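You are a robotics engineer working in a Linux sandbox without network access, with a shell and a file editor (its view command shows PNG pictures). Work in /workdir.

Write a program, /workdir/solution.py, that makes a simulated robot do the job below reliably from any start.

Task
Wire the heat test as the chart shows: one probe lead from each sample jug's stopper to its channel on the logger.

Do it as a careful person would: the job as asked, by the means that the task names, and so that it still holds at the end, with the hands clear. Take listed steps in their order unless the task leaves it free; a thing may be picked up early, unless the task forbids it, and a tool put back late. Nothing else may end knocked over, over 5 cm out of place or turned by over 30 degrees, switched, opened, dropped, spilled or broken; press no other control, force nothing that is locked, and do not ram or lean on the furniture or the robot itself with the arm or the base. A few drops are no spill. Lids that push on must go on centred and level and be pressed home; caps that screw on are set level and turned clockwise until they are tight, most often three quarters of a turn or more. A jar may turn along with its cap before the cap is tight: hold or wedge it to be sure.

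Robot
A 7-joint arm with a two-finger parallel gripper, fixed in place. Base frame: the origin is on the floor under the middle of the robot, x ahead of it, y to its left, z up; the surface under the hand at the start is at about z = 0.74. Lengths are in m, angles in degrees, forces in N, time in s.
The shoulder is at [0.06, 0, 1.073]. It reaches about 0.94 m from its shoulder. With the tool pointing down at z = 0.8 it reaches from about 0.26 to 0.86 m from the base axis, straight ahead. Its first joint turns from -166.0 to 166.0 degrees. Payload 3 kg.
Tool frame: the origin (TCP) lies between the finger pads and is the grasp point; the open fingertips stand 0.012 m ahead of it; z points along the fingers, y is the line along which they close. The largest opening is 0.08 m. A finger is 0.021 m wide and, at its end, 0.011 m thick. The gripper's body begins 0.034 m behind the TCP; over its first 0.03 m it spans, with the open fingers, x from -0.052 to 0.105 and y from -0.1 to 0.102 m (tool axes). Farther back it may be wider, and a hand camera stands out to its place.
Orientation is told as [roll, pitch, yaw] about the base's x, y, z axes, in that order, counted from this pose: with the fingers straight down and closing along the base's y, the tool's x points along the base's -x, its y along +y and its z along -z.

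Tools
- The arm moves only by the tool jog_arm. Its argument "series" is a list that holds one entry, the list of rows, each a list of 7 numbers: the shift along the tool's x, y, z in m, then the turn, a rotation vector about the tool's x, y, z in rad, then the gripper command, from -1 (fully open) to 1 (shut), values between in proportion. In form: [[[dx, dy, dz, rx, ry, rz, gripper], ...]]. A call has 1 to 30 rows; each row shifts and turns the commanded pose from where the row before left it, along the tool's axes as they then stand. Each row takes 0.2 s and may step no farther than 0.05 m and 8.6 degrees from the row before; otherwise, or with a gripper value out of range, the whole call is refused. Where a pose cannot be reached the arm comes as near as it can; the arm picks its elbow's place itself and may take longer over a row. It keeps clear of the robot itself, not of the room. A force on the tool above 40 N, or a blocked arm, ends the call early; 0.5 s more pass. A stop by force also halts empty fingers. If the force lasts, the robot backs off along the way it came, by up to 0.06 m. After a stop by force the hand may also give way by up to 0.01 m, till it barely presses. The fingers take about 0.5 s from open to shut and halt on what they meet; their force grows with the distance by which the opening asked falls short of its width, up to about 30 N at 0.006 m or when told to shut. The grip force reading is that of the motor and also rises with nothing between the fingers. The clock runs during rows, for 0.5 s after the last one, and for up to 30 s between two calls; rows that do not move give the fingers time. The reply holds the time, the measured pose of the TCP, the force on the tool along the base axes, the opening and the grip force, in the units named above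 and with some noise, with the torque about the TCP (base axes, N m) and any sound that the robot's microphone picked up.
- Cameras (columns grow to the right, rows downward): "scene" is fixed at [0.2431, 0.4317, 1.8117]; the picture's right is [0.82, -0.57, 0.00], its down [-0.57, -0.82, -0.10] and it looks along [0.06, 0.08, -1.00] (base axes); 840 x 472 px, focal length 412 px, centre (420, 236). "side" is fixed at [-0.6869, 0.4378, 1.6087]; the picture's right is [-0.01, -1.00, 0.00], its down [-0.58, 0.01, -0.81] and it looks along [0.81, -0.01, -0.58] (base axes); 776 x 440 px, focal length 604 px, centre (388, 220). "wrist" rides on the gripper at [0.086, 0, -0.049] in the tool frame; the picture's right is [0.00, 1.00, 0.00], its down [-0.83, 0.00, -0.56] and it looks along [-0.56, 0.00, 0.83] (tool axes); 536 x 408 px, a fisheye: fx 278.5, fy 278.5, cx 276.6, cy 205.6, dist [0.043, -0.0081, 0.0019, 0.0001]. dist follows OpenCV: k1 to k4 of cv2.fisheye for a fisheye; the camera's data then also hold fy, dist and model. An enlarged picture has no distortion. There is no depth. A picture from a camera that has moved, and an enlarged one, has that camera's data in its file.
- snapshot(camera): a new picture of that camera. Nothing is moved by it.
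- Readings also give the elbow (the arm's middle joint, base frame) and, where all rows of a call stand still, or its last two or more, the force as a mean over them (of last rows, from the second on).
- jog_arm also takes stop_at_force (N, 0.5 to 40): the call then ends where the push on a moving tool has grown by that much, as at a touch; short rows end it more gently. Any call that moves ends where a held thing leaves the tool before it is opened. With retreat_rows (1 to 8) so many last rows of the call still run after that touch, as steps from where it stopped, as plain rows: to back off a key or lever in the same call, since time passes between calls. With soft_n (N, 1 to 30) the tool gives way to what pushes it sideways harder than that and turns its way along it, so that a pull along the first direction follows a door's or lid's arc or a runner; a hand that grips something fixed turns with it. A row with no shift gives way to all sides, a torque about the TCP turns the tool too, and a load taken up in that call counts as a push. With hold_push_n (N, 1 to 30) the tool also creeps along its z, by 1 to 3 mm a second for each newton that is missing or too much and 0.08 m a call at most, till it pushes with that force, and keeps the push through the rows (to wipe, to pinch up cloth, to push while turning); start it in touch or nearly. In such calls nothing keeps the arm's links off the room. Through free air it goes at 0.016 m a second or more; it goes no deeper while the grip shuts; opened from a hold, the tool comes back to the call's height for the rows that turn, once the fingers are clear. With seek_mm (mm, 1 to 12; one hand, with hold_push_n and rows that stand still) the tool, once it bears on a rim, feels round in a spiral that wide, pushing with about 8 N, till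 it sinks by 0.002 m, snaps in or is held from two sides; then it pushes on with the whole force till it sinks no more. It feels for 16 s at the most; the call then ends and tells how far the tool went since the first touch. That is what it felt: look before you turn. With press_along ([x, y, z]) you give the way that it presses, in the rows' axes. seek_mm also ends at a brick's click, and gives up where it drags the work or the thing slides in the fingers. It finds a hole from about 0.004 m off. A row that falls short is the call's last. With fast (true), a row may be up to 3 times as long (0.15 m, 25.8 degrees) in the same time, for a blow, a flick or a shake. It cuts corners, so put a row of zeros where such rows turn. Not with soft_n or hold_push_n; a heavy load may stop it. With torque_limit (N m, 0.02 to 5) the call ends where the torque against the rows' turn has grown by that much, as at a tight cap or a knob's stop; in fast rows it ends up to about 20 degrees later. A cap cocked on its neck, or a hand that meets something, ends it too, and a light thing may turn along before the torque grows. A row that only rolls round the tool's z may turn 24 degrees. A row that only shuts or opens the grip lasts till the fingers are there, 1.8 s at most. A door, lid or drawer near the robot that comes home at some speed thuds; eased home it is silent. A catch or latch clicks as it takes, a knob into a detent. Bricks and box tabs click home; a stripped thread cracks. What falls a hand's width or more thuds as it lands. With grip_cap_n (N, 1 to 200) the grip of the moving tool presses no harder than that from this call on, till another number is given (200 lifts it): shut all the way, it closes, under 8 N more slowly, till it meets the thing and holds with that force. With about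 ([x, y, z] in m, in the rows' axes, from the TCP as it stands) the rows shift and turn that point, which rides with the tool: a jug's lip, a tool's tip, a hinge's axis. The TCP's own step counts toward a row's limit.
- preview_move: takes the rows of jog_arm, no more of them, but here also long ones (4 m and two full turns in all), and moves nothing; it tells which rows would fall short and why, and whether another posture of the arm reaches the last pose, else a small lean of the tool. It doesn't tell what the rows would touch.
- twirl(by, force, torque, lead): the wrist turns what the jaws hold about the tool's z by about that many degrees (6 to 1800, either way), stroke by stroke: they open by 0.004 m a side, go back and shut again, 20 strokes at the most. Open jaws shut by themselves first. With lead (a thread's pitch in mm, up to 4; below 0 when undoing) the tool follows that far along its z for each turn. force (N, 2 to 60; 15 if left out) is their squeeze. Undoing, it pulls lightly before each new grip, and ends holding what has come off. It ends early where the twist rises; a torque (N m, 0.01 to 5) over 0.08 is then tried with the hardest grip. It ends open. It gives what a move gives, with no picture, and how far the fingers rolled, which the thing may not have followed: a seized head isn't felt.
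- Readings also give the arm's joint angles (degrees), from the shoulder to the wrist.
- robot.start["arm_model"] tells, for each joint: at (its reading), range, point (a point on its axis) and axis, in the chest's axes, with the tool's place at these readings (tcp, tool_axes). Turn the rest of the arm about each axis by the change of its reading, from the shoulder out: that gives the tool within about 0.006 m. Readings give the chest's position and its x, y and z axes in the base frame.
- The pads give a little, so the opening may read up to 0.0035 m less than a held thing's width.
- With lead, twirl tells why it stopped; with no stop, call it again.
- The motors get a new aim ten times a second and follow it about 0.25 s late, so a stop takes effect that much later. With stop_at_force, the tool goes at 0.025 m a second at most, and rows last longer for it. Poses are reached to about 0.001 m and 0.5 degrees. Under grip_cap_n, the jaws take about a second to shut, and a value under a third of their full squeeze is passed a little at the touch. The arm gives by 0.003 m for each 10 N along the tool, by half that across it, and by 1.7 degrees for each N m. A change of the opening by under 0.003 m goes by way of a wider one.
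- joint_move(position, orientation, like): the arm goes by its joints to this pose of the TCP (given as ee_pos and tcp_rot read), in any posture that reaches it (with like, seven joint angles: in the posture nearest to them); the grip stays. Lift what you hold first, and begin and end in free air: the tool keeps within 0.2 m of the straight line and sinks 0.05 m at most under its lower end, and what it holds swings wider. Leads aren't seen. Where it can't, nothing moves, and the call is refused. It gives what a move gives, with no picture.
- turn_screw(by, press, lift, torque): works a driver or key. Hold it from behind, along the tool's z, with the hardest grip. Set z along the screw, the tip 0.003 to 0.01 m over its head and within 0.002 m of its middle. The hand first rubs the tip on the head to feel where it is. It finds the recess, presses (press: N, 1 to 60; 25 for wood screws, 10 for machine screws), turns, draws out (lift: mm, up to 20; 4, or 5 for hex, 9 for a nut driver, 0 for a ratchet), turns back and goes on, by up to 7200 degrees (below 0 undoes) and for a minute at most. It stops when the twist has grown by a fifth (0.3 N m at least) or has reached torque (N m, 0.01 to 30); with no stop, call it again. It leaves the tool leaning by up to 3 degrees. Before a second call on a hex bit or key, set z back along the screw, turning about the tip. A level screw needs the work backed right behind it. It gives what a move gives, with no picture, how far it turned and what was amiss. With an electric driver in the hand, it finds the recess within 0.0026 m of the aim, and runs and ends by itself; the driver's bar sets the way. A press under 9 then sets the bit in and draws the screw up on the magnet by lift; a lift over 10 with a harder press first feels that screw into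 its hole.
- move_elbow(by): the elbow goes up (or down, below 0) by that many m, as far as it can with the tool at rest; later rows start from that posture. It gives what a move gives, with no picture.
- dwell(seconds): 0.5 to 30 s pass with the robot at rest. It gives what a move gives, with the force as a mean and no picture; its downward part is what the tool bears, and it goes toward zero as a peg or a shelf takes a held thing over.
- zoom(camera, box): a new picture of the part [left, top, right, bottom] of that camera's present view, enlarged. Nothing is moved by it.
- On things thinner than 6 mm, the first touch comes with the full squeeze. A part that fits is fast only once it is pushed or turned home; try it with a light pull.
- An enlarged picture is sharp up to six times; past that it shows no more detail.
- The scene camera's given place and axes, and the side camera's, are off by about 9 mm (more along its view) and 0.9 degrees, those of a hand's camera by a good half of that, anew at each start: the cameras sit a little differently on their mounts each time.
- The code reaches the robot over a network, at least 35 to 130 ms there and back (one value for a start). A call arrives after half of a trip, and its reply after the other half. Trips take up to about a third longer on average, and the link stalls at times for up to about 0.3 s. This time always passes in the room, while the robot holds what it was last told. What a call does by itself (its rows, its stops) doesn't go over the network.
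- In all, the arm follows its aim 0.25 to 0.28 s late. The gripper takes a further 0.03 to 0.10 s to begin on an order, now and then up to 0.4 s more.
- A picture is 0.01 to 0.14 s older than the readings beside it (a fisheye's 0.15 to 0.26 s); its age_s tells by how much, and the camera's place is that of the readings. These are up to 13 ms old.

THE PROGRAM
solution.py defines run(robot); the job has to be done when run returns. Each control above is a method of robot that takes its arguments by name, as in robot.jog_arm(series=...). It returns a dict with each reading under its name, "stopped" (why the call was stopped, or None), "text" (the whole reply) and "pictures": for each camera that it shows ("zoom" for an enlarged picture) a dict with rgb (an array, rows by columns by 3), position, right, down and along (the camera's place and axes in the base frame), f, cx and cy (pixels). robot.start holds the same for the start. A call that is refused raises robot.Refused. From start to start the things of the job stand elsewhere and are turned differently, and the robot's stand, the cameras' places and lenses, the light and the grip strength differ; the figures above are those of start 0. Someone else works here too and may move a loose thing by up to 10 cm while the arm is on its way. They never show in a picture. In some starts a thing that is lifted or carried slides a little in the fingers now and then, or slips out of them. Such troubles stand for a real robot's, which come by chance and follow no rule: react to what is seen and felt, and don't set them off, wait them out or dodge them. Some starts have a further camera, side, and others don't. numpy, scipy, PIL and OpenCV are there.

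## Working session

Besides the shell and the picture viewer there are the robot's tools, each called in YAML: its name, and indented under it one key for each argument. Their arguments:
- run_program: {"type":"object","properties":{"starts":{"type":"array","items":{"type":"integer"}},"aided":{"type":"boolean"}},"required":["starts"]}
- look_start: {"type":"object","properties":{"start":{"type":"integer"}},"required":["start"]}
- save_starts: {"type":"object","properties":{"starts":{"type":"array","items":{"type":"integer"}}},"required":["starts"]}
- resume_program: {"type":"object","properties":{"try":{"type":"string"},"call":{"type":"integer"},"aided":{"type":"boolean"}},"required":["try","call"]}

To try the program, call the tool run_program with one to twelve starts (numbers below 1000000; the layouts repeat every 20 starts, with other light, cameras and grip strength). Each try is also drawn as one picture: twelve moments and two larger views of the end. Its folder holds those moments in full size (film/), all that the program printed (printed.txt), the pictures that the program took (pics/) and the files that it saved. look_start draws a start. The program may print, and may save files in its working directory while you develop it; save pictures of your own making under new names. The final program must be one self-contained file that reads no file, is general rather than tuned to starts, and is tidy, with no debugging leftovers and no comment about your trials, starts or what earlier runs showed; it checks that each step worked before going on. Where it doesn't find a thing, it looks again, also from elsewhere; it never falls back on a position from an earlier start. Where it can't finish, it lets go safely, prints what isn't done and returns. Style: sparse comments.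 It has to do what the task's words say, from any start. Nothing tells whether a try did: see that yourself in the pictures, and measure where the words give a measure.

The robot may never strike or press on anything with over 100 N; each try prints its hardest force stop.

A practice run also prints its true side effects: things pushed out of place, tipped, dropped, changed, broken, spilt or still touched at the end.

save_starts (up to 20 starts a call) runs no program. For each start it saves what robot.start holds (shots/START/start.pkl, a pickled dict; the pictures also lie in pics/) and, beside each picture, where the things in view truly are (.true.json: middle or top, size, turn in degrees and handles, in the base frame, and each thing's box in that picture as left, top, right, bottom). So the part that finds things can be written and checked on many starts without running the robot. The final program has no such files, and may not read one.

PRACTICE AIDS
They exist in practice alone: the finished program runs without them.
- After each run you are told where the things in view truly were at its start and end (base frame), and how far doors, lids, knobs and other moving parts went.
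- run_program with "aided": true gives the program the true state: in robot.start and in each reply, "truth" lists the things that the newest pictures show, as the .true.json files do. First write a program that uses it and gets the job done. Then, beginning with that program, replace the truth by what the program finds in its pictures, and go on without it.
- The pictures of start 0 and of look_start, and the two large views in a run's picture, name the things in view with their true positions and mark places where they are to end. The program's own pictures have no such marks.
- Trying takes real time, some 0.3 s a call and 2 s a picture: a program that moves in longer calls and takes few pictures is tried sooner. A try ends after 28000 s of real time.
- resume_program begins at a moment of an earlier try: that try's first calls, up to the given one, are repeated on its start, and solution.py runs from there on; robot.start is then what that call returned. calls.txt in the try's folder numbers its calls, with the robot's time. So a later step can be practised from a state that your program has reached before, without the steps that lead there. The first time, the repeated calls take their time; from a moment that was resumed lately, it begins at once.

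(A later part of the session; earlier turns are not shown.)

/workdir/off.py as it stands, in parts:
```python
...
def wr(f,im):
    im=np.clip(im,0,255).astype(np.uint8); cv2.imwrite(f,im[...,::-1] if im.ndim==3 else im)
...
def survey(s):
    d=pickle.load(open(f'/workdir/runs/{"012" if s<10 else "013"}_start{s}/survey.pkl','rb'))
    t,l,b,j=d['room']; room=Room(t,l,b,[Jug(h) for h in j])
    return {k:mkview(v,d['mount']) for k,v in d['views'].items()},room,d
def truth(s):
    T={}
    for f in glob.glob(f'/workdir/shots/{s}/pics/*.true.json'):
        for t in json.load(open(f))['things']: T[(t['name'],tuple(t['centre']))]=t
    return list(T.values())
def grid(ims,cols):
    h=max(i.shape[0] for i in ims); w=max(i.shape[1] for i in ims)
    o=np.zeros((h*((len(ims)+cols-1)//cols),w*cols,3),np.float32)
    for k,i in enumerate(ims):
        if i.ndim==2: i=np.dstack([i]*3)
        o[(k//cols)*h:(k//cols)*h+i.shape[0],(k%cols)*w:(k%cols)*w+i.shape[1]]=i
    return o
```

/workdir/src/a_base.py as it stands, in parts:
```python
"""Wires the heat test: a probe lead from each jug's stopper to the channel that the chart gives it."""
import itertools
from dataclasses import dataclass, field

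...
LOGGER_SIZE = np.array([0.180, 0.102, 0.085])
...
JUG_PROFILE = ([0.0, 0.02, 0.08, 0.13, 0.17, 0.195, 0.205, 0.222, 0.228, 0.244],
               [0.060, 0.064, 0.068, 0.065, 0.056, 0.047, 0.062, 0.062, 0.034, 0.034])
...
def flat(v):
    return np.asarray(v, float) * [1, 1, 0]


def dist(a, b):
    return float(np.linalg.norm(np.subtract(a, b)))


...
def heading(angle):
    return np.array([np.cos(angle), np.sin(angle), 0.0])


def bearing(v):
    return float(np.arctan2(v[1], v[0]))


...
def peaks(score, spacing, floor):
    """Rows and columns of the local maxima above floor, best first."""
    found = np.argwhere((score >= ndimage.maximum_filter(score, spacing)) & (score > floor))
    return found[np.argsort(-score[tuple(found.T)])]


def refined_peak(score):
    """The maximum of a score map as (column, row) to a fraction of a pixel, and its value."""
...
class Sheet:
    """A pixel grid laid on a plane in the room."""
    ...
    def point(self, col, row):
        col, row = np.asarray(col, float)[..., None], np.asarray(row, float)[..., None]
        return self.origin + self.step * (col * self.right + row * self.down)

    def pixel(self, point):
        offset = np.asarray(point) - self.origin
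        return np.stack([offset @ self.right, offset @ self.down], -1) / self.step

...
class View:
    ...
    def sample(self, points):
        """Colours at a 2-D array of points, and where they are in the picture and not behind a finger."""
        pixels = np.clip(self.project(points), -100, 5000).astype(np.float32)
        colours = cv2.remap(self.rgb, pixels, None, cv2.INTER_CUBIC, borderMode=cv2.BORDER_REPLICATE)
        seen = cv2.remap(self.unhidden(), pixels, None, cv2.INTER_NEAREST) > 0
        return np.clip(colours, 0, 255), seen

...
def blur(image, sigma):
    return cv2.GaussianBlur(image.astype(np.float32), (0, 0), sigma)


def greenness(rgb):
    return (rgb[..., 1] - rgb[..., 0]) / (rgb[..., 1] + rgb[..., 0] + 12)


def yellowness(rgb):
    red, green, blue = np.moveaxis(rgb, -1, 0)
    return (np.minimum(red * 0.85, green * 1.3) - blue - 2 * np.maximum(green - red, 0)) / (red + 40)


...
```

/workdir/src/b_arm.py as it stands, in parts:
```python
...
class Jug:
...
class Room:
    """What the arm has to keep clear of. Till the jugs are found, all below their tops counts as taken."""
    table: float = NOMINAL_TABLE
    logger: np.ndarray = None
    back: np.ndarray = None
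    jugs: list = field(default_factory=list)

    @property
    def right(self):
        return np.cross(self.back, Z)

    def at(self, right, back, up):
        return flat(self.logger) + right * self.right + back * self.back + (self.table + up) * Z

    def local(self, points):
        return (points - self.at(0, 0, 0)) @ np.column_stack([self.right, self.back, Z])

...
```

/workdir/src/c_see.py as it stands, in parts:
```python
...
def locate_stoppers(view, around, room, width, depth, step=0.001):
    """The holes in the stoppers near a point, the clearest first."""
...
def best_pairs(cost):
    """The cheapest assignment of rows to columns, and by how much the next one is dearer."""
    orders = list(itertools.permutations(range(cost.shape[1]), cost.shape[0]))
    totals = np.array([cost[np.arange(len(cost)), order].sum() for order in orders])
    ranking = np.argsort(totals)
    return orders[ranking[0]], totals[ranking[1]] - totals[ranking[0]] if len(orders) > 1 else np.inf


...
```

View /workdir/v/a.png

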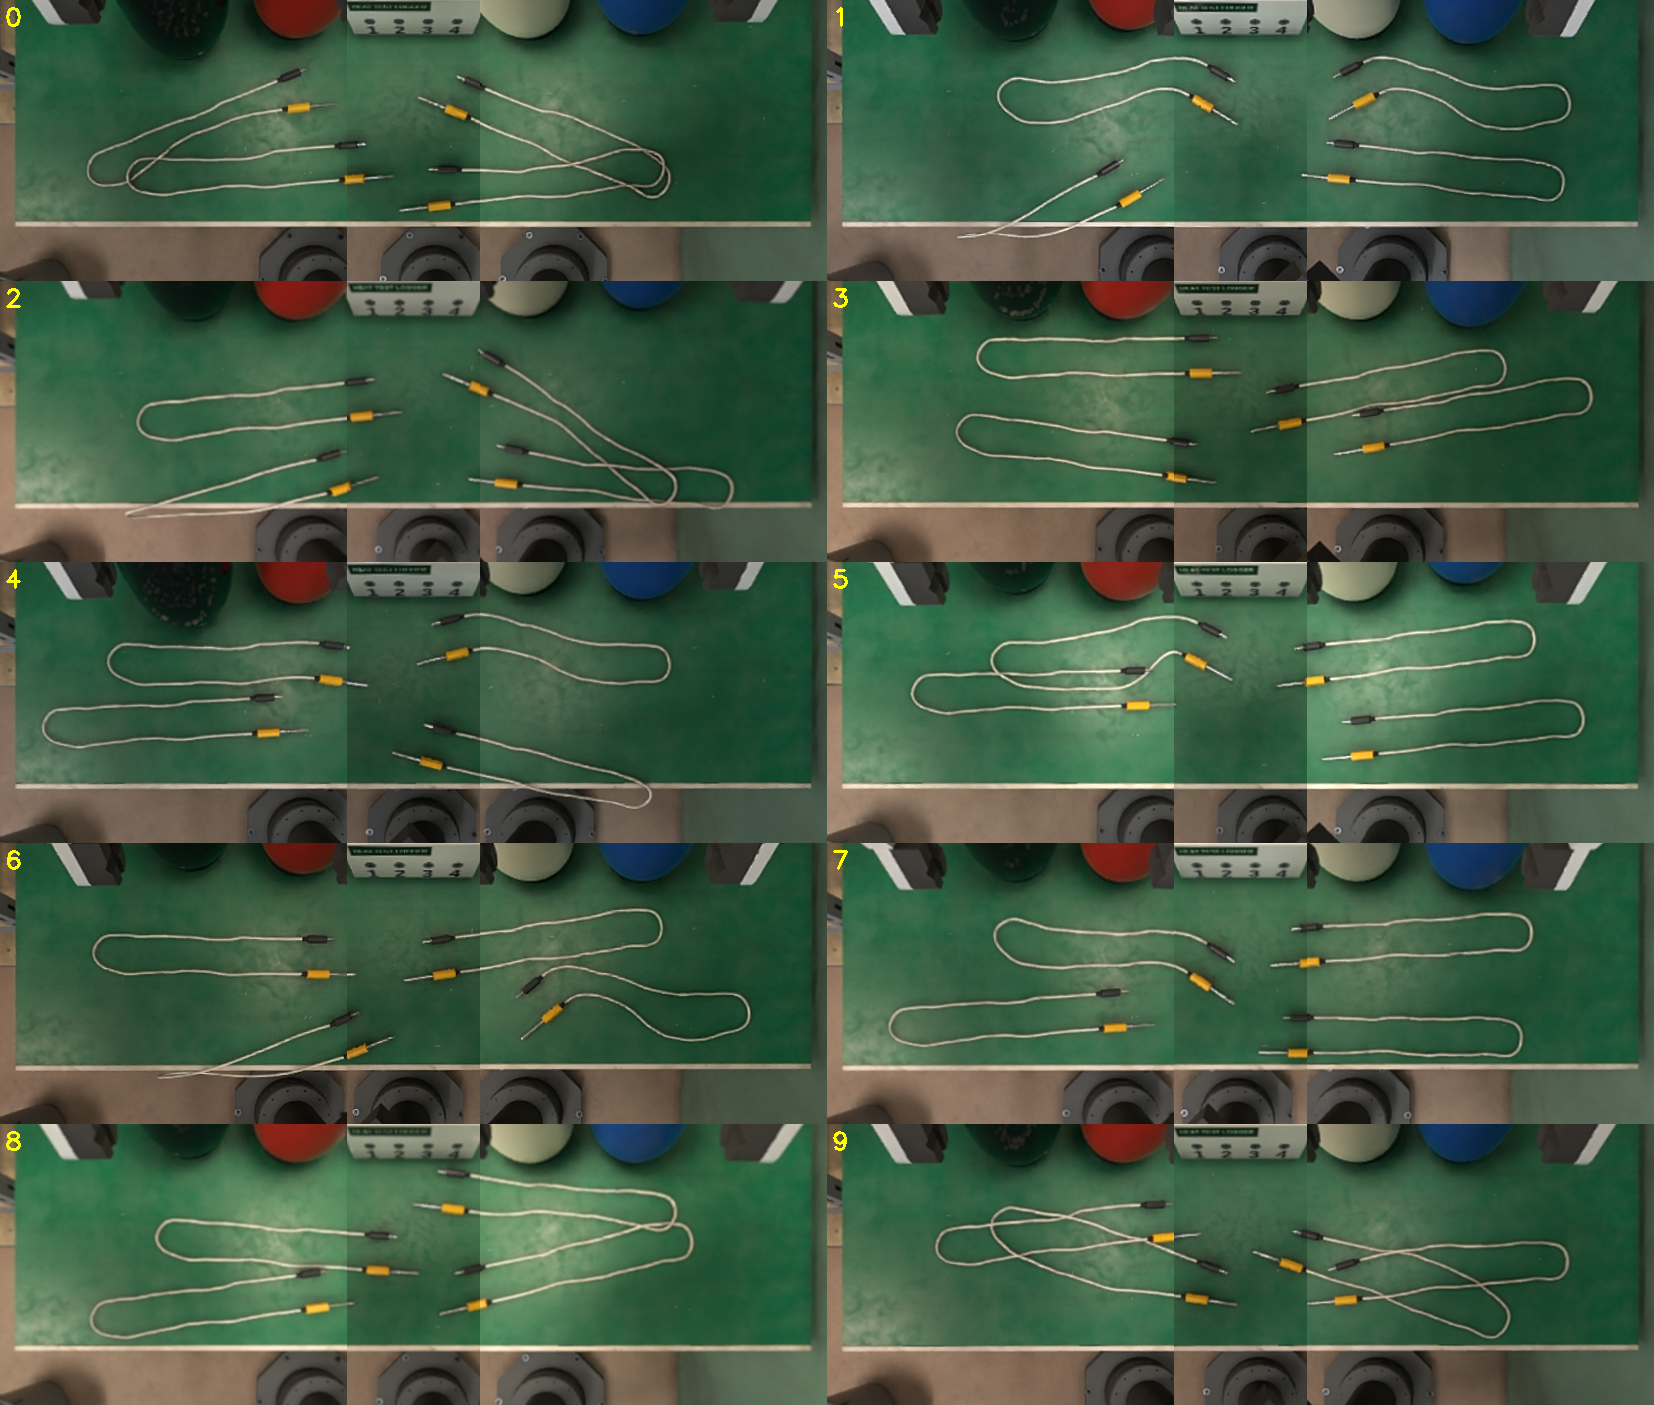

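View /workdir/v/b.png

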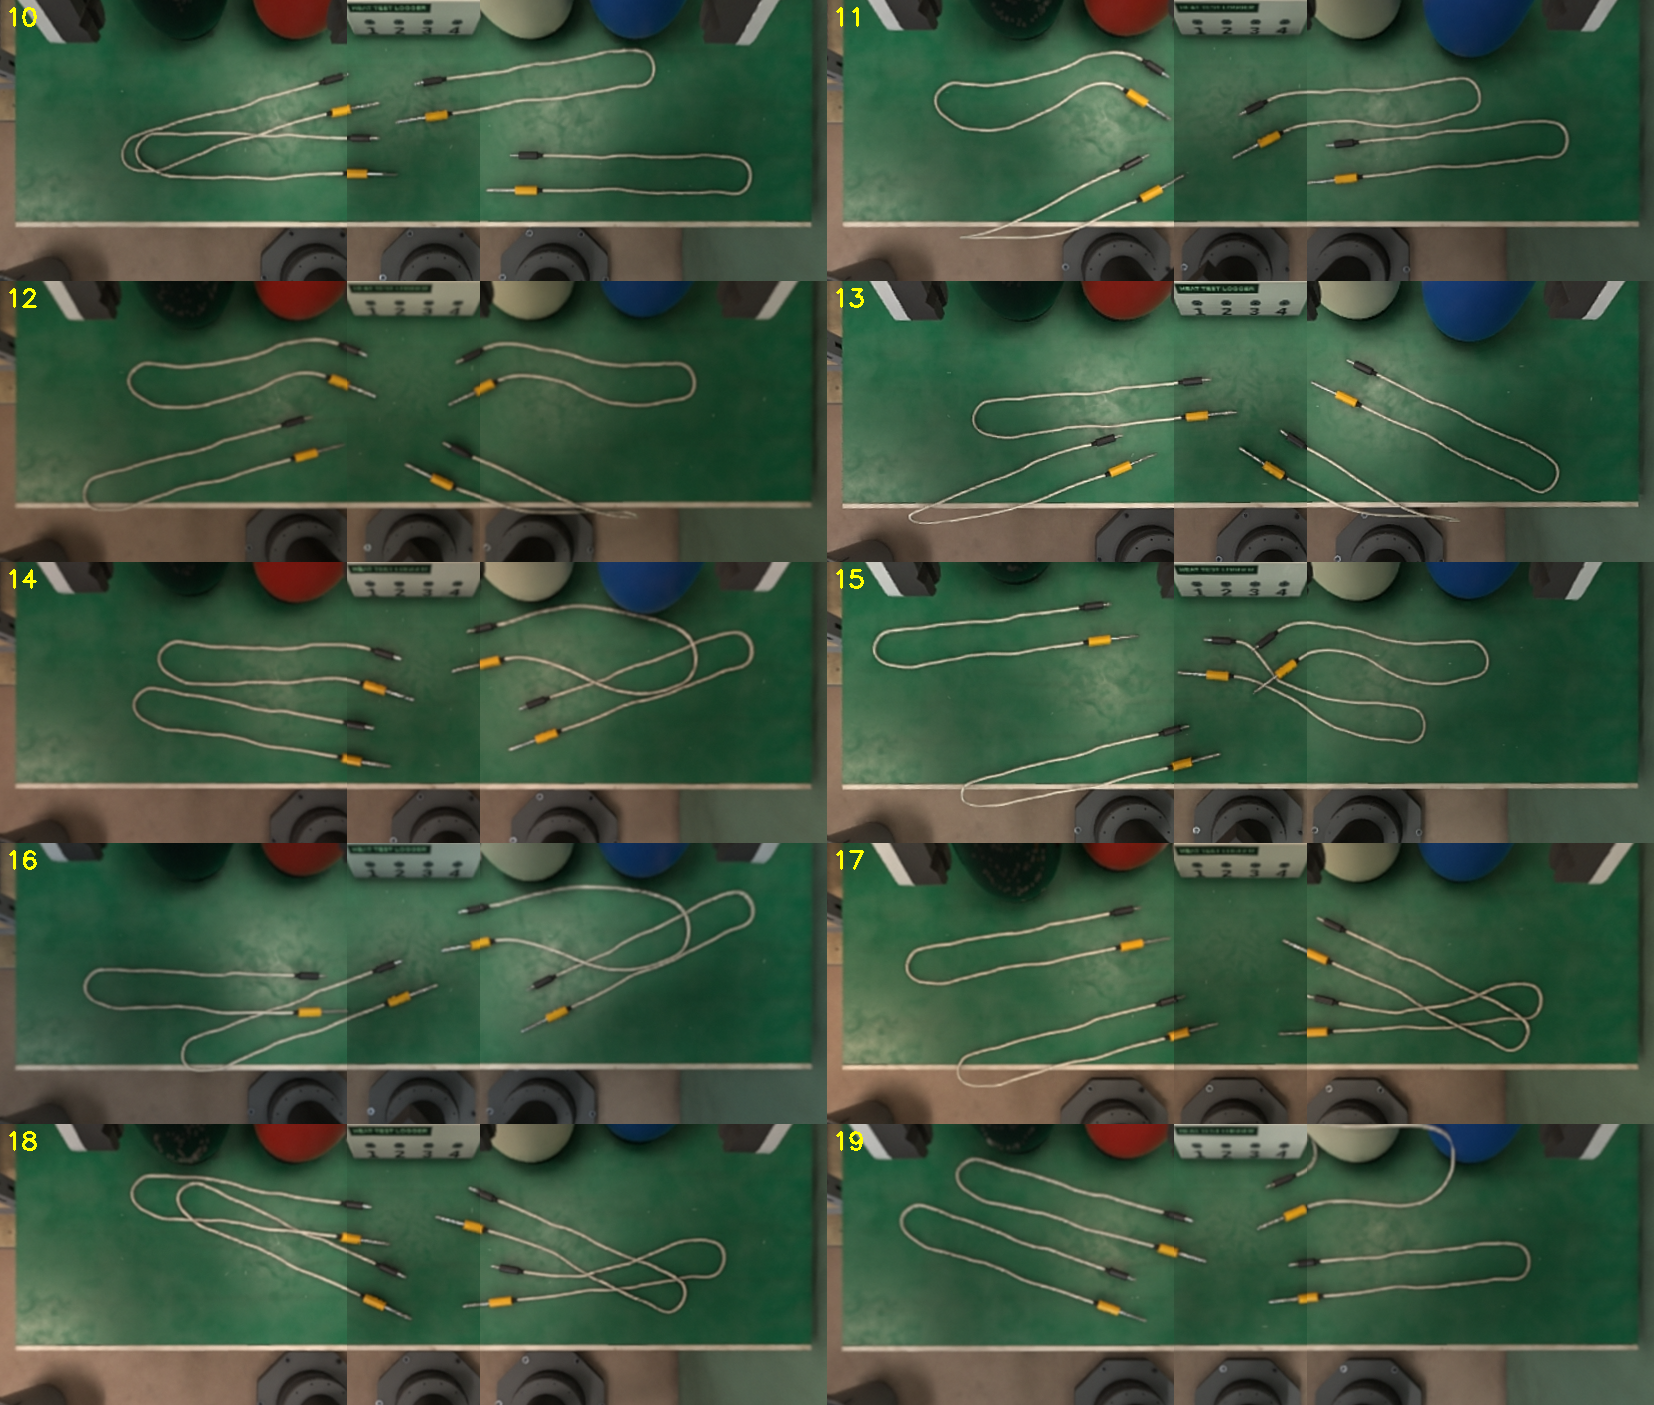

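```bash
cd /workdir; cat > src/d_leads.py <<'E'


# ---------------------------------------------------------------- finding the leads

@dataclass(frozen=True)
class Kind:
    """Sizes of a lead's end, along its axis from the front of its body."""
    name: str
    pin: float
    pin_radius: float
    body: float
    radius: float
    boot: float
    grip: float


PLUG = Kind("plug", 0.014, 0.00175, 0.0285, 0.006, 0.0075, 0.0185)
PROBE = Kind("probe", 0.044, 0.002, 0.034, 0.0065, 0.007, 0.020)


@dataclass(eq=False)
class End:
    """A plug or probe: where the front of its body is, and the way it points."""
    kind: Kind
    front: np.ndarray
    way: np.ndarray
    score: float = 0.0

    def along(self, distance):
        return self.front + np.multiply.outer(distance, self.way)

    @property
    def middle(self):
        return self.along(-self.kind.body / 2)


class Bench:
    """A picture of the bench top as seen from straight above, sorted into bare green and the things on it."""

    def __init__(self, view, room, centre, width, depth, step):
        self.sheet = Sheet(flat(centre) + (room.table + 0.006) * Z, room.right, -room.back, width, depth, step)
        points = self.sheet.points()
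        self.colours, seen = view.sample(points)
        self.seen = seen & ~self.shaded(view, room)
        coarse = cv2.resize(self.colours, None, fx=step / 0.003, fy=step / 0.003, interpolation=cv2.INTER_AREA)
        ground = cv2.resize(cv2.medianBlur(coarse.astype(np.uint8), 17), self.sheet.shape[::-1]).astype(np.float32)
        red, green = self.colours[..., 0], self.colours[..., 1]
        self.on_bench = self.seen & (greenness(ground) > 0.05)
        self.foreign = np.clip(1.25 - 1.4 * greenness(self.colours) / np.maximum(greenness(ground), 0.05), 0, 1)
        self.yellow = np.clip((yellowness(self.colours) - 0.15) / 0.25, 0, 1) * self.seen
        self.light = np.clip((red - ground[..., 0]) / (0.6 * ground[..., 1] + 15), 0, 1) * (1 - self.yellow) * self.seen
        self.dark = self.foreign * np.clip((1.15 - green / (ground[..., 1] + 1)) / 0.3, 0, 1) * self.on_bench

    def shaded(self, view, room):
        """The part of the sheet that the logger and the jugs hide."""
        circle = np.array([heading(angle) for angle in np.linspace(0, 2 * np.pi, 24)])
        solids = [np.array([room.at(*(LOGGER_SIZE * corner)) for corner in itertools.product((-0.5, 0.5), (0, 1), (0, 1))])]
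        solids += [np.vstack([flat(jug.hole) + radius * circle + (room.table + up) * Z for up, radius in zip(*JUG_PROFILE)])
                   for jug in room.jugs]
        mask = np.zeros(self.sheet.shape, np.uint8)
        for solid in solids:
            drop = np.maximum(view.place[2] - solid[:, 2:], 0.02)
            shadow = view.place + (solid - view.place) * (view.place[2] - self.sheet.origin[2]) / drop
            cv2.fillConvexPoly(mask, cv2.convexHull(self.sheet.pixel(shadow).astype(np.int32)), 1)
        return mask > 0

    def at(self, layer, points):
        pixels = self.sheet.pixel(points)
        return ndimage.map_coordinates(layer, [pixels[..., 1], pixels[..., 0]], order=1, output=np.float32)

    def likeness(self, kind, middle, angle, slack):
        """How much the picture looks like an end that points one way, for middles within slack of a place."""
        step = self.sheet.step
        way = heading(angle)
        stencil = Sheet(np.zeros(3), X, Y, 0.1, 0.024, step)
        ahead, aside = stencil.points()[..., 0] - kind.body / 2, np.abs(stencil.points()[..., 1])

        def box(rear, front, radius):
            inside = np.clip(np.minimum(ahead - rear, front - ahead) / step + 0.5, 0, 1)
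            return inside * np.clip((radius - aside) / step + 0.5, 0, 1)

        def mean(area):
            return area / area.sum()

        tail = -kind.body - kind.boot
        body, boot = box(-kind.body, 0, kind.radius), box(tail, -kind.body, 0.003)
        rim = box(tail - 0.002, 0.005, kind.radius + 0.004) - body
        cable = 0.12 * mean(box(tail - 0.012, tail - 0.001, 0.002))
        if kind is PLUG:
            terms = [(self.dark, (body + boot - np.maximum(rim - boot, 0)) / body.sum() * 0.7),
                     (self.light, cable - 0.12 * mean(box(0.017, 0.027, 0.002)) - 0.1 * mean(boot))]
        else:
            terms = [(self.yellow, (body - rim) / body.sum() * 0.7), (self.dark, 0.15 * mean(boot)),
                     (self.light, cable - 0.1 * mean(boot))]
        patch = Sheet(middle, way, np.cross(Z, way), 0.1 + 2 * slack, 0.024 + 2 * slack, step)
        corners = self.sheet.pixel(patch.point([0, 1, 0], [0, 0, 1]))
        warp = np.column_stack([corners[1] - corners[0], corners[2] - corners[0], corners[0]])
        score = sum(cv2.matchTemplate(
            cv2.warpAffine(layer.astype(np.float32), warp, patch.shape[::-1], flags=cv2.INTER_LINEAR | cv2.WARP_INVERSE_MAP),
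            weights.astype(np.float32), cv2.TM_CCORR) for layer, weights in terms)
        place, value = refined_peak(score)
        return End(kind, patch.point(*(place + np.array(stencil.shape[::-1]) // 2)) + way * kind.body / 2, way, value)

    def fit(self, kind, middle):
        best = max((self.likeness(kind, middle, angle, 0.012) for angle in np.radians(np.arange(0, 360, 12))),
                   key=lambda end: end.score)
        for spread in (5, 2, 1):
            angles = bearing(best.way) + np.radians([-spread, 0, spread])
            best = max((self.likeness(kind, best.middle, angle, 0.003) for angle in angles), key=lambda end: end.score)
        return best

    def ends(self, kind):
        """The plugs or probes that lie here, the clearest first."""
        step = self.sheet.step
        blobs = blur(self.dark if kind is PLUG else self.yellow, 0.005 / step)
        found = []
        for row, col in peaks(blobs, int(0.015 / step), 0.35)[:12]:
            place = self.sheet.point(col, row)
            if all(dist(place, end.middle) > 0.012 for end in found):
                found.append(self.fit(kind, place))
        found.sort(key=lambda end: -end.score)
        return [end for i, end in enumerate(found)
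                if end.score > 0.38 and all(dist(end.middle, other.middle) > 0.01 for other in found[:i])]
E
cat > t2.py <<'E'
from off import *
ims=[]
for s in range(20):
    V,room,d=survey(s); T=truth(s); t0=time.time()
    o=[]
    for key,w,st in (('top0',.9,.001),('topz0',.44,.0005)):
      b=Bench(V[key],room,room.at(0,-.14,0),w,.34,st)
      for kind,n,off in ((PLUG,'jack plug',.011),(PROBE,'temperature probe',-.001)):
        P=np.array([t['centre'] for t in T if t['name']==n])
        E=b.ends(kind)
        o.append(' '.join('%.2f/%.1f'%(e.score,1000*np.linalg.norm(P-e.along(-off),axis=1).min()) for e in E))
    print(s,' | '.join(o),round(time.time()-t0,1))
    if s in (5,8,12): ims+=[b.colours,np.dstack([b.yellow,b.light,b.dark])*255]
wr('v/a.png',grid(ims,2))
E
python t2.py
```

```text
0 0.64/0.8 0.64/0.8 0.63/1.2 0.62/1.2 0.50/99.7 | 0.82/0.7 0.81/1.0 0.81/0.4 0.79/1.5 | 0.73/1.0 0.72/1.3 0.68/1.2 0.66/1.3 0.43/97.7 | 0.88/0.5 0.87/1.3 0.85/0.3 0.82/1.4 4.4
1 0.64/1.3 0.63/0.8 0.61/0.8 0.58/1.4 0.54/134.9 0.48/183.7 | 0.81/1.6 0.81/0.5 0.80/1.6 0.79/1.8 | 0.69/1.0 0.68/0.6 0.59/1.1 0.58/1.1 0.57/134.4 0.45/182.2 | 0.86/0.9 0.85/1.5 0.83/1.7 0.82/1.9 5.4
2 0.66/1.5 0.65/1.1 0.63/1.3 0.63/1.1 | 0.79/2.0 0.79/2.0 0.76/1.9 0.74/2.1 | 0.72/1.1 0.70/0.9 0.70/0.8 0.68/1.1 0.49/108.2 | 0.85/2.0 0.84/2.1 0.82/1.9 0.81/1.5 5.2
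3 0.66/0.8 0.65/0.3 0.61/1.5 0.57/1.5 0.44/165.8 0.41/155.2 | 0.82/1.3 0.80/1.7 0.78/1.3 0.78/2.3 | 0.76/0.3 0.69/0.2 0.64/1.0 0.54/1.0 0.43/163.5 0.38/153.6 | 0.86/1.3 0.85/1.0 0.84/1.5 0.71/38.4 4.4
4 0.67/0.8 0.66/0.8 0.64/1.1 0.63/0.3 0.51/103.0 0.39/105.1 | 0.81/1.0 0.80/0.5 0.79/1.6 0.78/2.4 | 0.72/0.5 0.71/1.0 0.69/1.7 0.51/102.2 | 0.87/0.9 0.85/0.2 0.84/1.9 0.43/36.0 5.3
5 0.63/0.6 0.63/0.5 0.61/1.1 0.60/0.5 0.41/186.9 0.40/123.2 | 0.81/0.7 0.80/1.6 0.79/1.6 0.79/1.4 | 0.71/0.5 0.70/0.5 0.67/1.1 0.62/0.9 0.52/122.7 0.42/187.4 | 0.85/0.6 0.84/2.0 0.84/1.9 0.81/1.1 5.5
6 0.68/1.4 0.64/0.4 0.64/0.5 0.64/1.5 0.50/169.2 0.39/110.8 | 0.80/1.2 0.79/1.5 0.78/0.5 0.77/1.1 | 0.74/1.2 0.70/0.3 0.69/1.1 0.65/1.7 0.52/168.6 0.42/110.6 | 0.88/0.9 0.85/2.1 0.84/0.6 0.69/35.6 3.8
7 0.66/0.4 0.66/0.6 0.65/0.6 0.61/0.3 0.42/87.2 0.39/137.3 | 0.80/1.2 0.79/1.8 0.78/1.8 0.77/0.3 | 0.69/0.6 0.69/0.7 0.60/0.9 0.56/0.6 0.46/86.3 0.43/139.0 | 0.87/0.7 0.85/1.3 0.85/0.8 0.77/1.9 4.5
8 0.66/0.7 0.63/1.2 0.61/1.3 0.49/1.8 | 0.78/1.8 0.78/2.6 0.77/1.0 0.77/0.6 | 0.70/1.0 0.67/0.7 0.62/1.5 0.58/2.2 | 0.84/2.1 0.84/0.3 0.84/2.6 0.82/0.6 4.4
9 0.67/0.7 0.66/0.5 0.65/0.9 0.58/0.7 0.38/144.2 | 0.80/1.0 0.78/0.9 0.77/1.7 0.74/1.5 | 0.73/0.2 0.71/1.0 0.69/0.8 0.54/0.6 0.39/143.9 | 0.85/1.4 0.85/0.8 0.83/1.7 0.83/1.8 4.7
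10 0.66/0.9 0.64/0.8 0.60/0.8 0.59/0.8 0.40/136.6 | 0.83/1.1 0.80/1.5 0.78/1.2 0.77/1.7 | 0.72/1.3 0.68/1.3 0.67/1.1 0.65/1.0 0.47/136.2 | 0.87/0.9 0.86/1.4 0.84/1.6 0.84/1.5 3.7
11 0.64/0.4 0.63/1.1 0.61/0.6 0.60/0.5 0.45/157.9 0.45/164.8 | 0.82/1.0 0.81/1.7 0.79/2.3 0.79/1.8 | 0.68/0.4 0.67/1.2 0.65/1.2 0.61/0.4 0.51/157.1 0.45/164.2 | 0.87/0.3 0.85/1.5 0.84/1.8 0.82/1.9 4.9
12 0.69/1.6 0.67/1.4 0.64/1.0 0.61/1.3 | 0.75/2.4 0.74/2.0 0.73/1.8 0.70/1.4 | 0.71/1.6 0.70/1.2 0.69/1.1 0.65/0.3 0.46/93.1 0.41/122.2 | 0.82/2.1 0.82/2.2 0.79/1.5 0.79/1.7 5.6
13 0.68/1.7 0.65/2.0 0.64/1.0 0.63/0.8 0.39/223.2 | 0.82/1.7 0.81/1.6 0.79/3.0 0.79/1.9 | 0.72/0.8 0.69/1.4 0.68/1.0 0.60/10.5 | 0.87/1.9 0.87/1.8 0.84/1.2 0.83/3.1 4.8
14 0.66/2.4 0.63/0.8 0.62/1.7 0.60/1.7 | 0.77/0.9 0.75/0.6 0.71/2.1 0.70/3.3 | 0.70/1.5 0.70/1.2 0.62/1.4 0.58/1.0 | 0.83/0.8 0.83/0.7 0.79/2.1 0.68/39.0 5.0
15 0.65/0.3 0.62/1.5 0.58/1.3 0.54/203.7 0.43/130.8 | 0.81/0.7 0.81/1.2 0.79/1.4 0.75/3.4 | 0.72/0.8 0.65/1.9 0.59/1.4 0.53/204.0 0.47/128.4 | 0.87/1.5 0.86/0.9 0.84/1.5 0.53/36.9 4.3
16 0.65/0.6 0.60/0.6 0.59/0.4 0.57/0.6 0.50/175.4 | 0.80/0.3 0.79/1.6 0.78/2.0 0.75/2.2 | 0.69/0.4 0.67/1.1 0.61/0.2 0.59/0.9 0.56/174.4 0.47/162.5 | 0.86/0.5 0.84/2.0 0.84/1.5 0.51/36.5 4.6
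17 0.66/1.0 0.66/0.3 0.64/0.8 0.64/1.1 | 0.79/0.5 0.76/1.8 0.74/1.5 0.73/1.3 | 0.71/0.5 0.70/0.7 0.69/0.9 0.69/0.6 | 0.85/0.9 0.84/1.6 0.80/1.5 0.80/1.0 4.7
18 0.66/1.1 0.63/1.9 0.62/1.4 0.58/0.7 | 0.77/0.9 0.76/2.4 0.76/1.5 0.76/0.7 | 0.71/1.9 0.70/1.3 0.69/2.0 0.53/1.0 | 0.84/2.7 0.84/1.1 0.83/1.9 0.82/1.1 5.7
19 0.66/0.3 0.64/0.2 0.64/0.7 0.63/0.4 | 0.77/1.3 0.76/2.0 0.75/2.5 0.74/1.3 | 0.72/0.8 0.71/0.7 0.67/0.4 0.65/0.4 | 0.83/1.1 0.82/1.9 0.80/1.8 0.71/40.1 6.1
```

View /workdir/v/a.png

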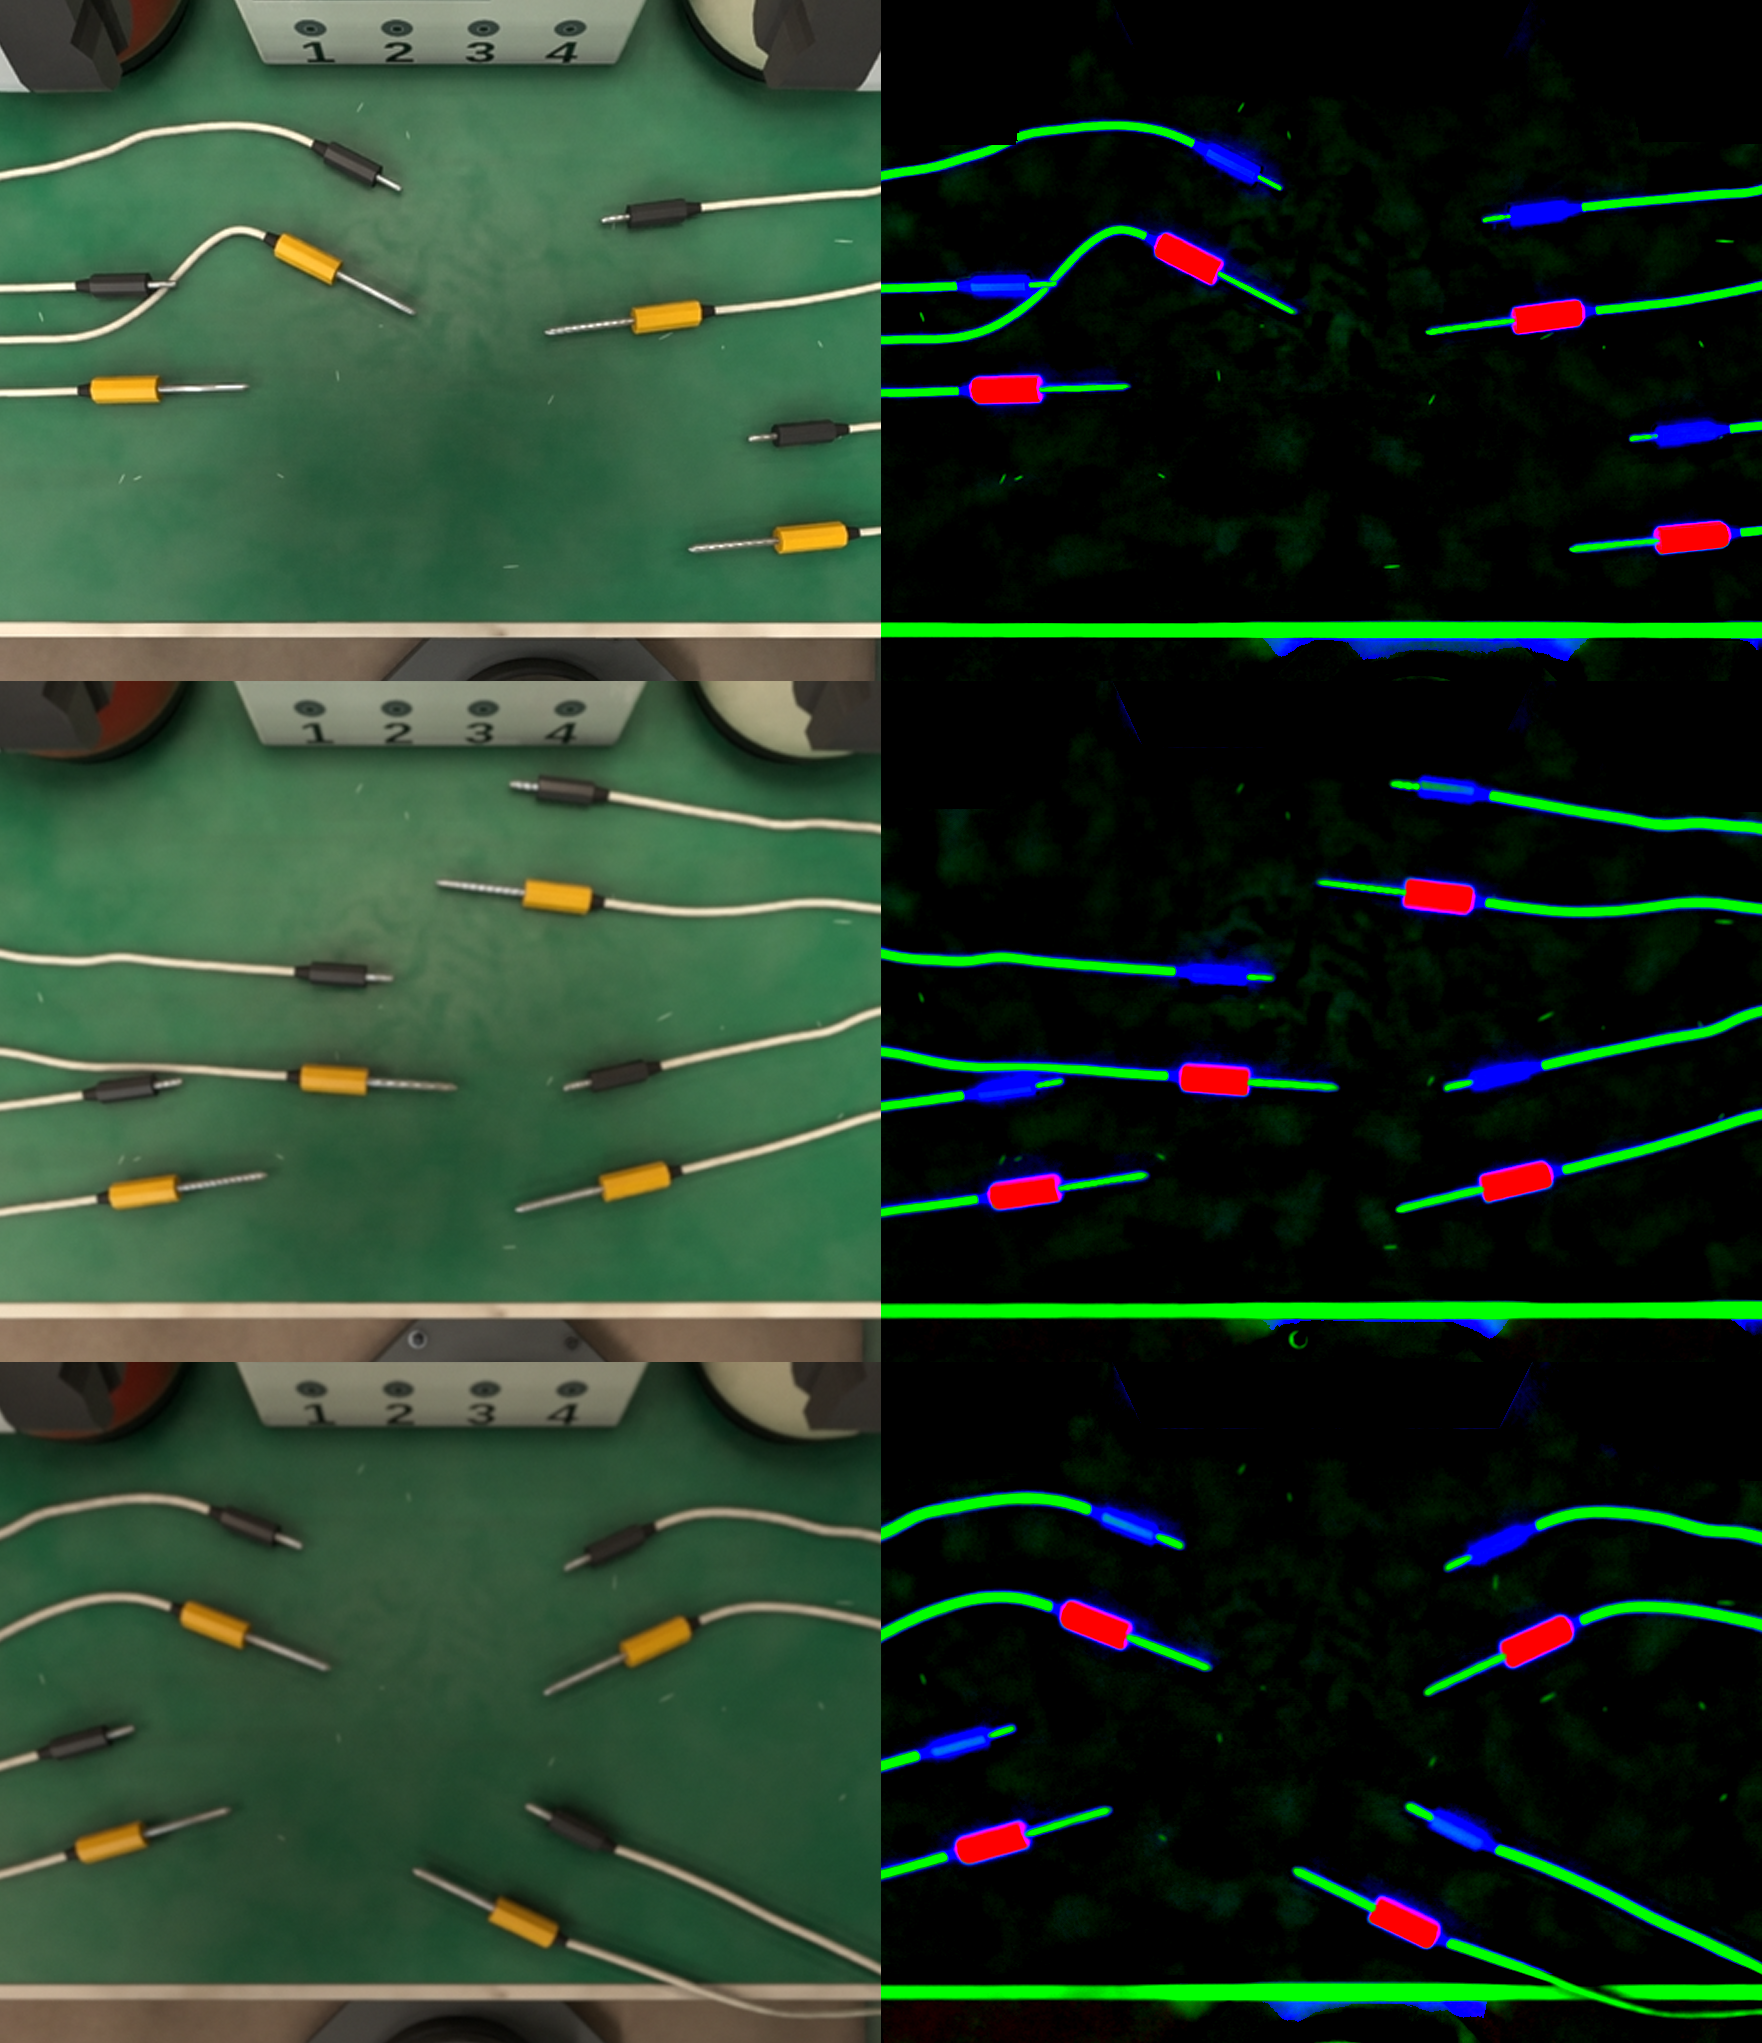

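```bash
cd /workdir; python - <<'E'
p='src/a_base.py'; s=open(p).read()
s=s.replace("import itertools\n","import functools\nimport itertools\n")
open(p,'w').write(s)
p='src/b_arm.py'; s=open(p).read()
s=s.replace("    back: np.ndarray = None\n","    back: np.ndarray = None\n    edge: float = -0.25\n")
open(p,'w').write(s)
p='src/d_leads.py'; s=open(p).read()
s=s.replace("self.on_bench = self.seen & (greenness(ground) > 0.05)","self.on_bench = self.seen & (room.local(points)[..., 1] > room.edge) & (greenness(ground) > 0.03)")
a=s.index("    def likeness("); b=s.index("    def fit(")
s=s[:a]+'''    def likeness(self, kind, middle, angle, slack):
        """The best place, within slack of a middle, for an end that points one way."""
        way = heading(angle)
        patch = Sheet(middle, way, np.cross(Z, way), STENCIL[0] + 2 * slack, STENCIL[1] + 2 * slack, self.sheet.step)
        corners = self.sheet.pixel(patch.point([0, 1, 0], [0, 0, 1]))
        warp = np.column_stack([corners[1] - corners[0], corners[2] - corners[0], corners[0]])
        score = 0
        for name, weights in stencils(kind, self.sheet.step).items():
            layer = cv2.warpAffine(getattr(self, name), warp, patch.shape[::-1],
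                                   flags=cv2.INTER_LINEAR | cv2.WARP_INVERSE_MAP)
            score = score + cv2.matchTemplate(layer, weights, cv2.TM_CCORR)
        place, value = refined_peak(score)
        return End(kind, patch.point(*(place + np.array(weights.shape[::-1]) // 2)) + way * kind.body / 2, way, value)

'''+s[b:]
s=s.replace('''class Bench:
''','''@functools.lru_cache(None)
def stencils(kind, step):
    """Weights that pick out an end in each of a bench picture's layers."""
    points = Sheet(np.zeros(3), X, Y, *STENCIL, step).points()
    ahead, aside = points[..., 0] - kind.body / 2, np.abs(points[..., 1])

    def box(rear, front, radius):
        inside = np.clip(np.minimum(ahead - rear, front - ahead) / step + 0.5, 0, 1)
        return inside * np.clip((radius - aside) / step + 0.5, 0, 1)

    def mean(area):
        return area / area.sum()

    tail = -kind.body - kind.boot
    body, boot = box(-kind.body, 0, kind.radius), box(tail, -kind.body, 0.003)
    rim = box(tail - 0.002, 0.005, kind.radius + 0.004) - body
    light = 0.12 * mean(box(tail - 0.012, tail - 0.001, 0.002)) - 0.1 * mean(boot)
    if kind is PLUG:
        weights = {"dark": 0.7 * (body + 2 * boot - rim) / body.sum(),
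                   "light": light - 0.12 * mean(box(0.017, 0.027, 0.002))}
    else:
        weights = {"yellow": 0.7 * (body - rim) / body.sum(), "dark": 0.15 * mean(boot), "light": light}
    return {name: layer.astype(np.float32) for name, layer in weights.items()}


class Bench:
''')
s=s.replace('''0.007, 0.020)
''','''0.007, 0.020)
STENCIL = (0.1, 0.024)
''')
s=s.replace('''    @property
    def middle(self):
        return self.along(-self.kind.body / 2)
''','''    @property
    def middle(self):
        return self.along(-self.kind.body / 2)

    @property
    def tail(self):
        return self.along(-self.kind.body - self.kind.boot)
''')
s+='''
    def follow(self, end, steps=95, stride=0.008):
        """Smooth, light lines from an end's tail: for each step the places, headings, costs and forerunners."""
        ridge = np.clip(2.2 * (blur(self.light, 0.0012 / self.sheet.step) - blur(self.light, 0.005 / self.sheet.step)), 0, 1)
        bends = np.radians([0, 5, -5, 11, -11, 19, -19, 30, -30, 45, -45, 165, -165, 175, -175])
        bend_costs = np.minimum((bends / 0.45) ** 2, 6)
        trail = [(end.tail[None], np.array([bearing(-end.way)]), np.zeros(1), np.zeros(1, int))]
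        for _ in range(steps):
            places, angles, costs, _ = trail[-1]
            before = np.repeat(np.arange(len(places)), len(bends))
            angles = (angles[:, None] + bends).ravel()
            ways = stride * np.column_stack([np.cos(angles), np.sin(angles), 0 * angles])
            strength = np.minimum(self.at(ridge, places[before] + ways), self.at(ridge, places[before] + ways / 2))
            places = places[before] + ways
            costs = (costs[:, None] + bend_costs).ravel() + 2 * np.clip(1 - strength / 0.7, 0, 1) ** 2
            order = np.argsort(costs)[:4000]
            cells = np.rint(np.column_stack([places[order, :2] / 0.003, angles[order] % (2 * np.pi) / 0.2])).astype(int)
            keep = order[np.sort(np.unique(cells @ [1 << 24, 1 << 8, 1], return_index=True)[1])[:500]]
            trail.append((places[keep], angles[keep], costs[keep], before[keep]))
        return trail

    def cable(self, end, steps):
        """Points along the first stretch of an end's cable."""
        trail, index, points = self.follow(end, steps + 4), 0, []
        for places, _, _, before in trail[::-1]:
            points.append(places[index])
            index = before[index]
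        return np.array(points[::-1][:steps])


def link_cost(trail, probe):
    """How poorly a traced cable of about a lead's length runs into a probe's tail."""
    return min((costs + (np.linalg.norm(places - probe.tail, axis=1) / 0.008) ** 2
                + 4 * (1 - np.cos(angles - bearing(probe.way)))).min() for places, angles, costs, _ in trail[60:])


def side_by_side_cost(plug, probe):
    offset = probe.tail - plug.tail
    return min(abs(offset @ plug.way) / 0.004 + np.linalg.norm(offset) / 0.02 + 12 * dist(plug.way, probe.way), 22)


def bench_edge(view, room):
    """How far in front of the logger the green top ends."""
    sheet = Sheet(room.at(0, -0.25, 0), room.right, -room.back, 0.5, 0.4, 0.002)
    colours, seen = view.sample(sheet.points())
    green = ((greenness(colours) > 0.05) & seen).mean(1)
    return room.local(sheet.point(0, np.argmax(np.cumsum(green - 0.5))))[1]
'''
s=s.replace("* self.seen\n        self.light","* self.seen\n        self.light")
open(p,'w').write(s)
E
cat > t2.py <<'E'
from off import *
ims=[];ALL={};err={PLUG:[],PROBE:[]}
for s in range(20):
    V,room,d=survey(s); T=truth(s); t0=time.time()
    room.jugs=[Jug(h) for h in locate_stoppers(V['jugs'],room.at(0,.04,0),room,1.0,.3)]
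    room.edge=bench_edge(V['top0'],room)
    b=Bench(V['top0'],room,room.at(0,-.15,0),1.2,.42,.001)
    pl,pr=b.ends(PLUG),b.ends(PROBE)
    for E,n,off in ((pl,'jack plug',.011),(pr,'temperature probe',-.001)):
        P=np.array([t['centre'] for t in T if t['name']==n])
        for e in E:
            x=P-e.along(-off); x=x[np.linalg.norm(x,axis=1).argmin()]; err[e.kind].append([x@e.way,x@np.cross(Z,e.way)])
    t1=time.time()
    tr=[b.follow(e) for e in pl]
    C=np.array([[min(link_cost(t,q),60) for q in pr] for t in tr]); A=np.array([[side_by_side_cost(p,q) for q in pr] for p in pl])
    a,b1,c=best_pairs(A),best_pairs(C),best_pairs(A+C/3)
    print(s,round(room.edge,3),len(pl),len(pr),a[0],round(a[1],1),A[range(4),a[0]].round(1),'trace',b1[0]==a[0],round(b1[1],1),C[range(4),a[0]].round(0),c[0]==a[0],round(c[1],1),round(t1-t0,1),round(time.time()-t1,1))
    ALL[s]=(room,pl,pr,a[0])
for k in err: print(k.name,np.mean(err[k],0)*1000,np.std(err[k],0)*1000)
pickle.dump({s:((r.table,r.logger,r.back,r.edge,[j.hole for j in r.jugs]),[(e.kind.name,e.front,e.way) for e in pl+pr],a) for s,(r,pl,pr,a) in ALL.items()},open('ends.pkl','wb'))
E
python t2.py
```

```text
0 -0.28 4 4 (0, 2, 3, 1) 22.2 [6.1 3.9 8.7 3.4] trace False 0.1 [6. 6. 8. 6.] True 22.2 1.0 1.0
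1 -0.282 4 4 (2, 3, 0, 1) 32.5 [2.8 3.  3.  3.4] trace True 103.9 [6. 7. 9. 7.] True 68.5 0.9 1.1
2 -0.28 4 4 (1, 2, 3, 0) 34.1 [2.8 4.2 5.7 3. ] trace False 0.2 [ 6. 16.  6. 12.] True 34.1 1.1 1.2
3 -0.28 4 4 (2, 1, 0, 3) 26.6 [3.4 3.2 2.9 3.1] trace True 40.6 [6. 5. 6. 5.] True 51.3 0.9 1.1
4 -0.28 4 4 (0, 2, 3, 1) 30.4 [2.6 3.  3.  3.2] trace True 38.0 [ 7.  6. 31.  6.] True 50.7 1.1 1.2
5 -0.28 4 4 (3, 2, 0, 1) 35.1 [3.2 3.1 3.8 3.4] trace True 11.0 [ 6.  5.  6. 10.] True 41.2 1.0 1.1
6 -0.28 4 4 (1, 3, 2, 0) 27.7 [3.2 3.  3.1 3.3] trace True 49.5 [5. 7. 9. 5.] True 54.2 0.8 1.0
7 -0.28 4 4 (0, 1, 2, 3) 17.9 [3.2 3.  3.6 3. ] trace True 82.4 [ 5. 32.  5.  6.] True 54.4 1.0 1.0
8 -0.28 4 4 (2, 3, 0, 1) 25.3 [4.3 2.8 2.9 3.1] trace True 4.0 [6. 6. 5. 9.] True 26.7 0.9 1.1
9 -0.28 4 4 (2, 3, 1, 0) 28.4 [7.7 5.  7.9 6.5] trace False 0.3 [5. 5. 5. 7.] True 28.3 0.9 1.1
10 -0.28 4 4 (2, 1, 3, 0) 16.8 [4.6 4.  3.  2.6] trace True 0.2 [ 5.  6.  5. 13.] True 16.9 0.9 1.0
11 -0.282 4 4 (3, 2, 1, 0) 37.4 [3.1 2.9 2.9 3.5] trace True 105.0 [6. 5. 9. 6.] True 72.7 0.8 1.1
12 -0.28 4 4 (0, 1, 3, 2) 34.0 [3.2 3.1 3.3 3.1] trace True 72.7 [17. 30.  6.  7.] True 61.0 1.0 1.1
13 -0.282 4 4 (0, 2, 3, 1) 31.3 [3.3 5.3 3.3 3.4] trace True 57.8 [7. 8. 5. 6.] True 50.6 0.8 1.0
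14 -0.28 4 4 (0, 2, 3, 1) 13.9 [2.8 3.2 2.9 2.9] trace True 6.7 [ 6. 54.  7.  6.] True 34.5 1.0 1.0Traceback (most recent call last):
  File "/workdir/t2.py", line 17, in <module>
    print(s,round(room.edge,3),len(pl),len(pr),a[0],round(a[1],1),A[range(4),a[0]].round(1),'trace',b1[0]==a[0],round(b1[1],1),C[range(4),a[0]].round(0),c[0]==a[0],round(c[1],1),round(t1-t0,1),round(time.time()-t1,1))
                                                                  ~^^^^^^^^^^^^^^^
IndexError: shape mismatch: indexing arrays could not be broadcast together with shapes (4,) (3,) 
```

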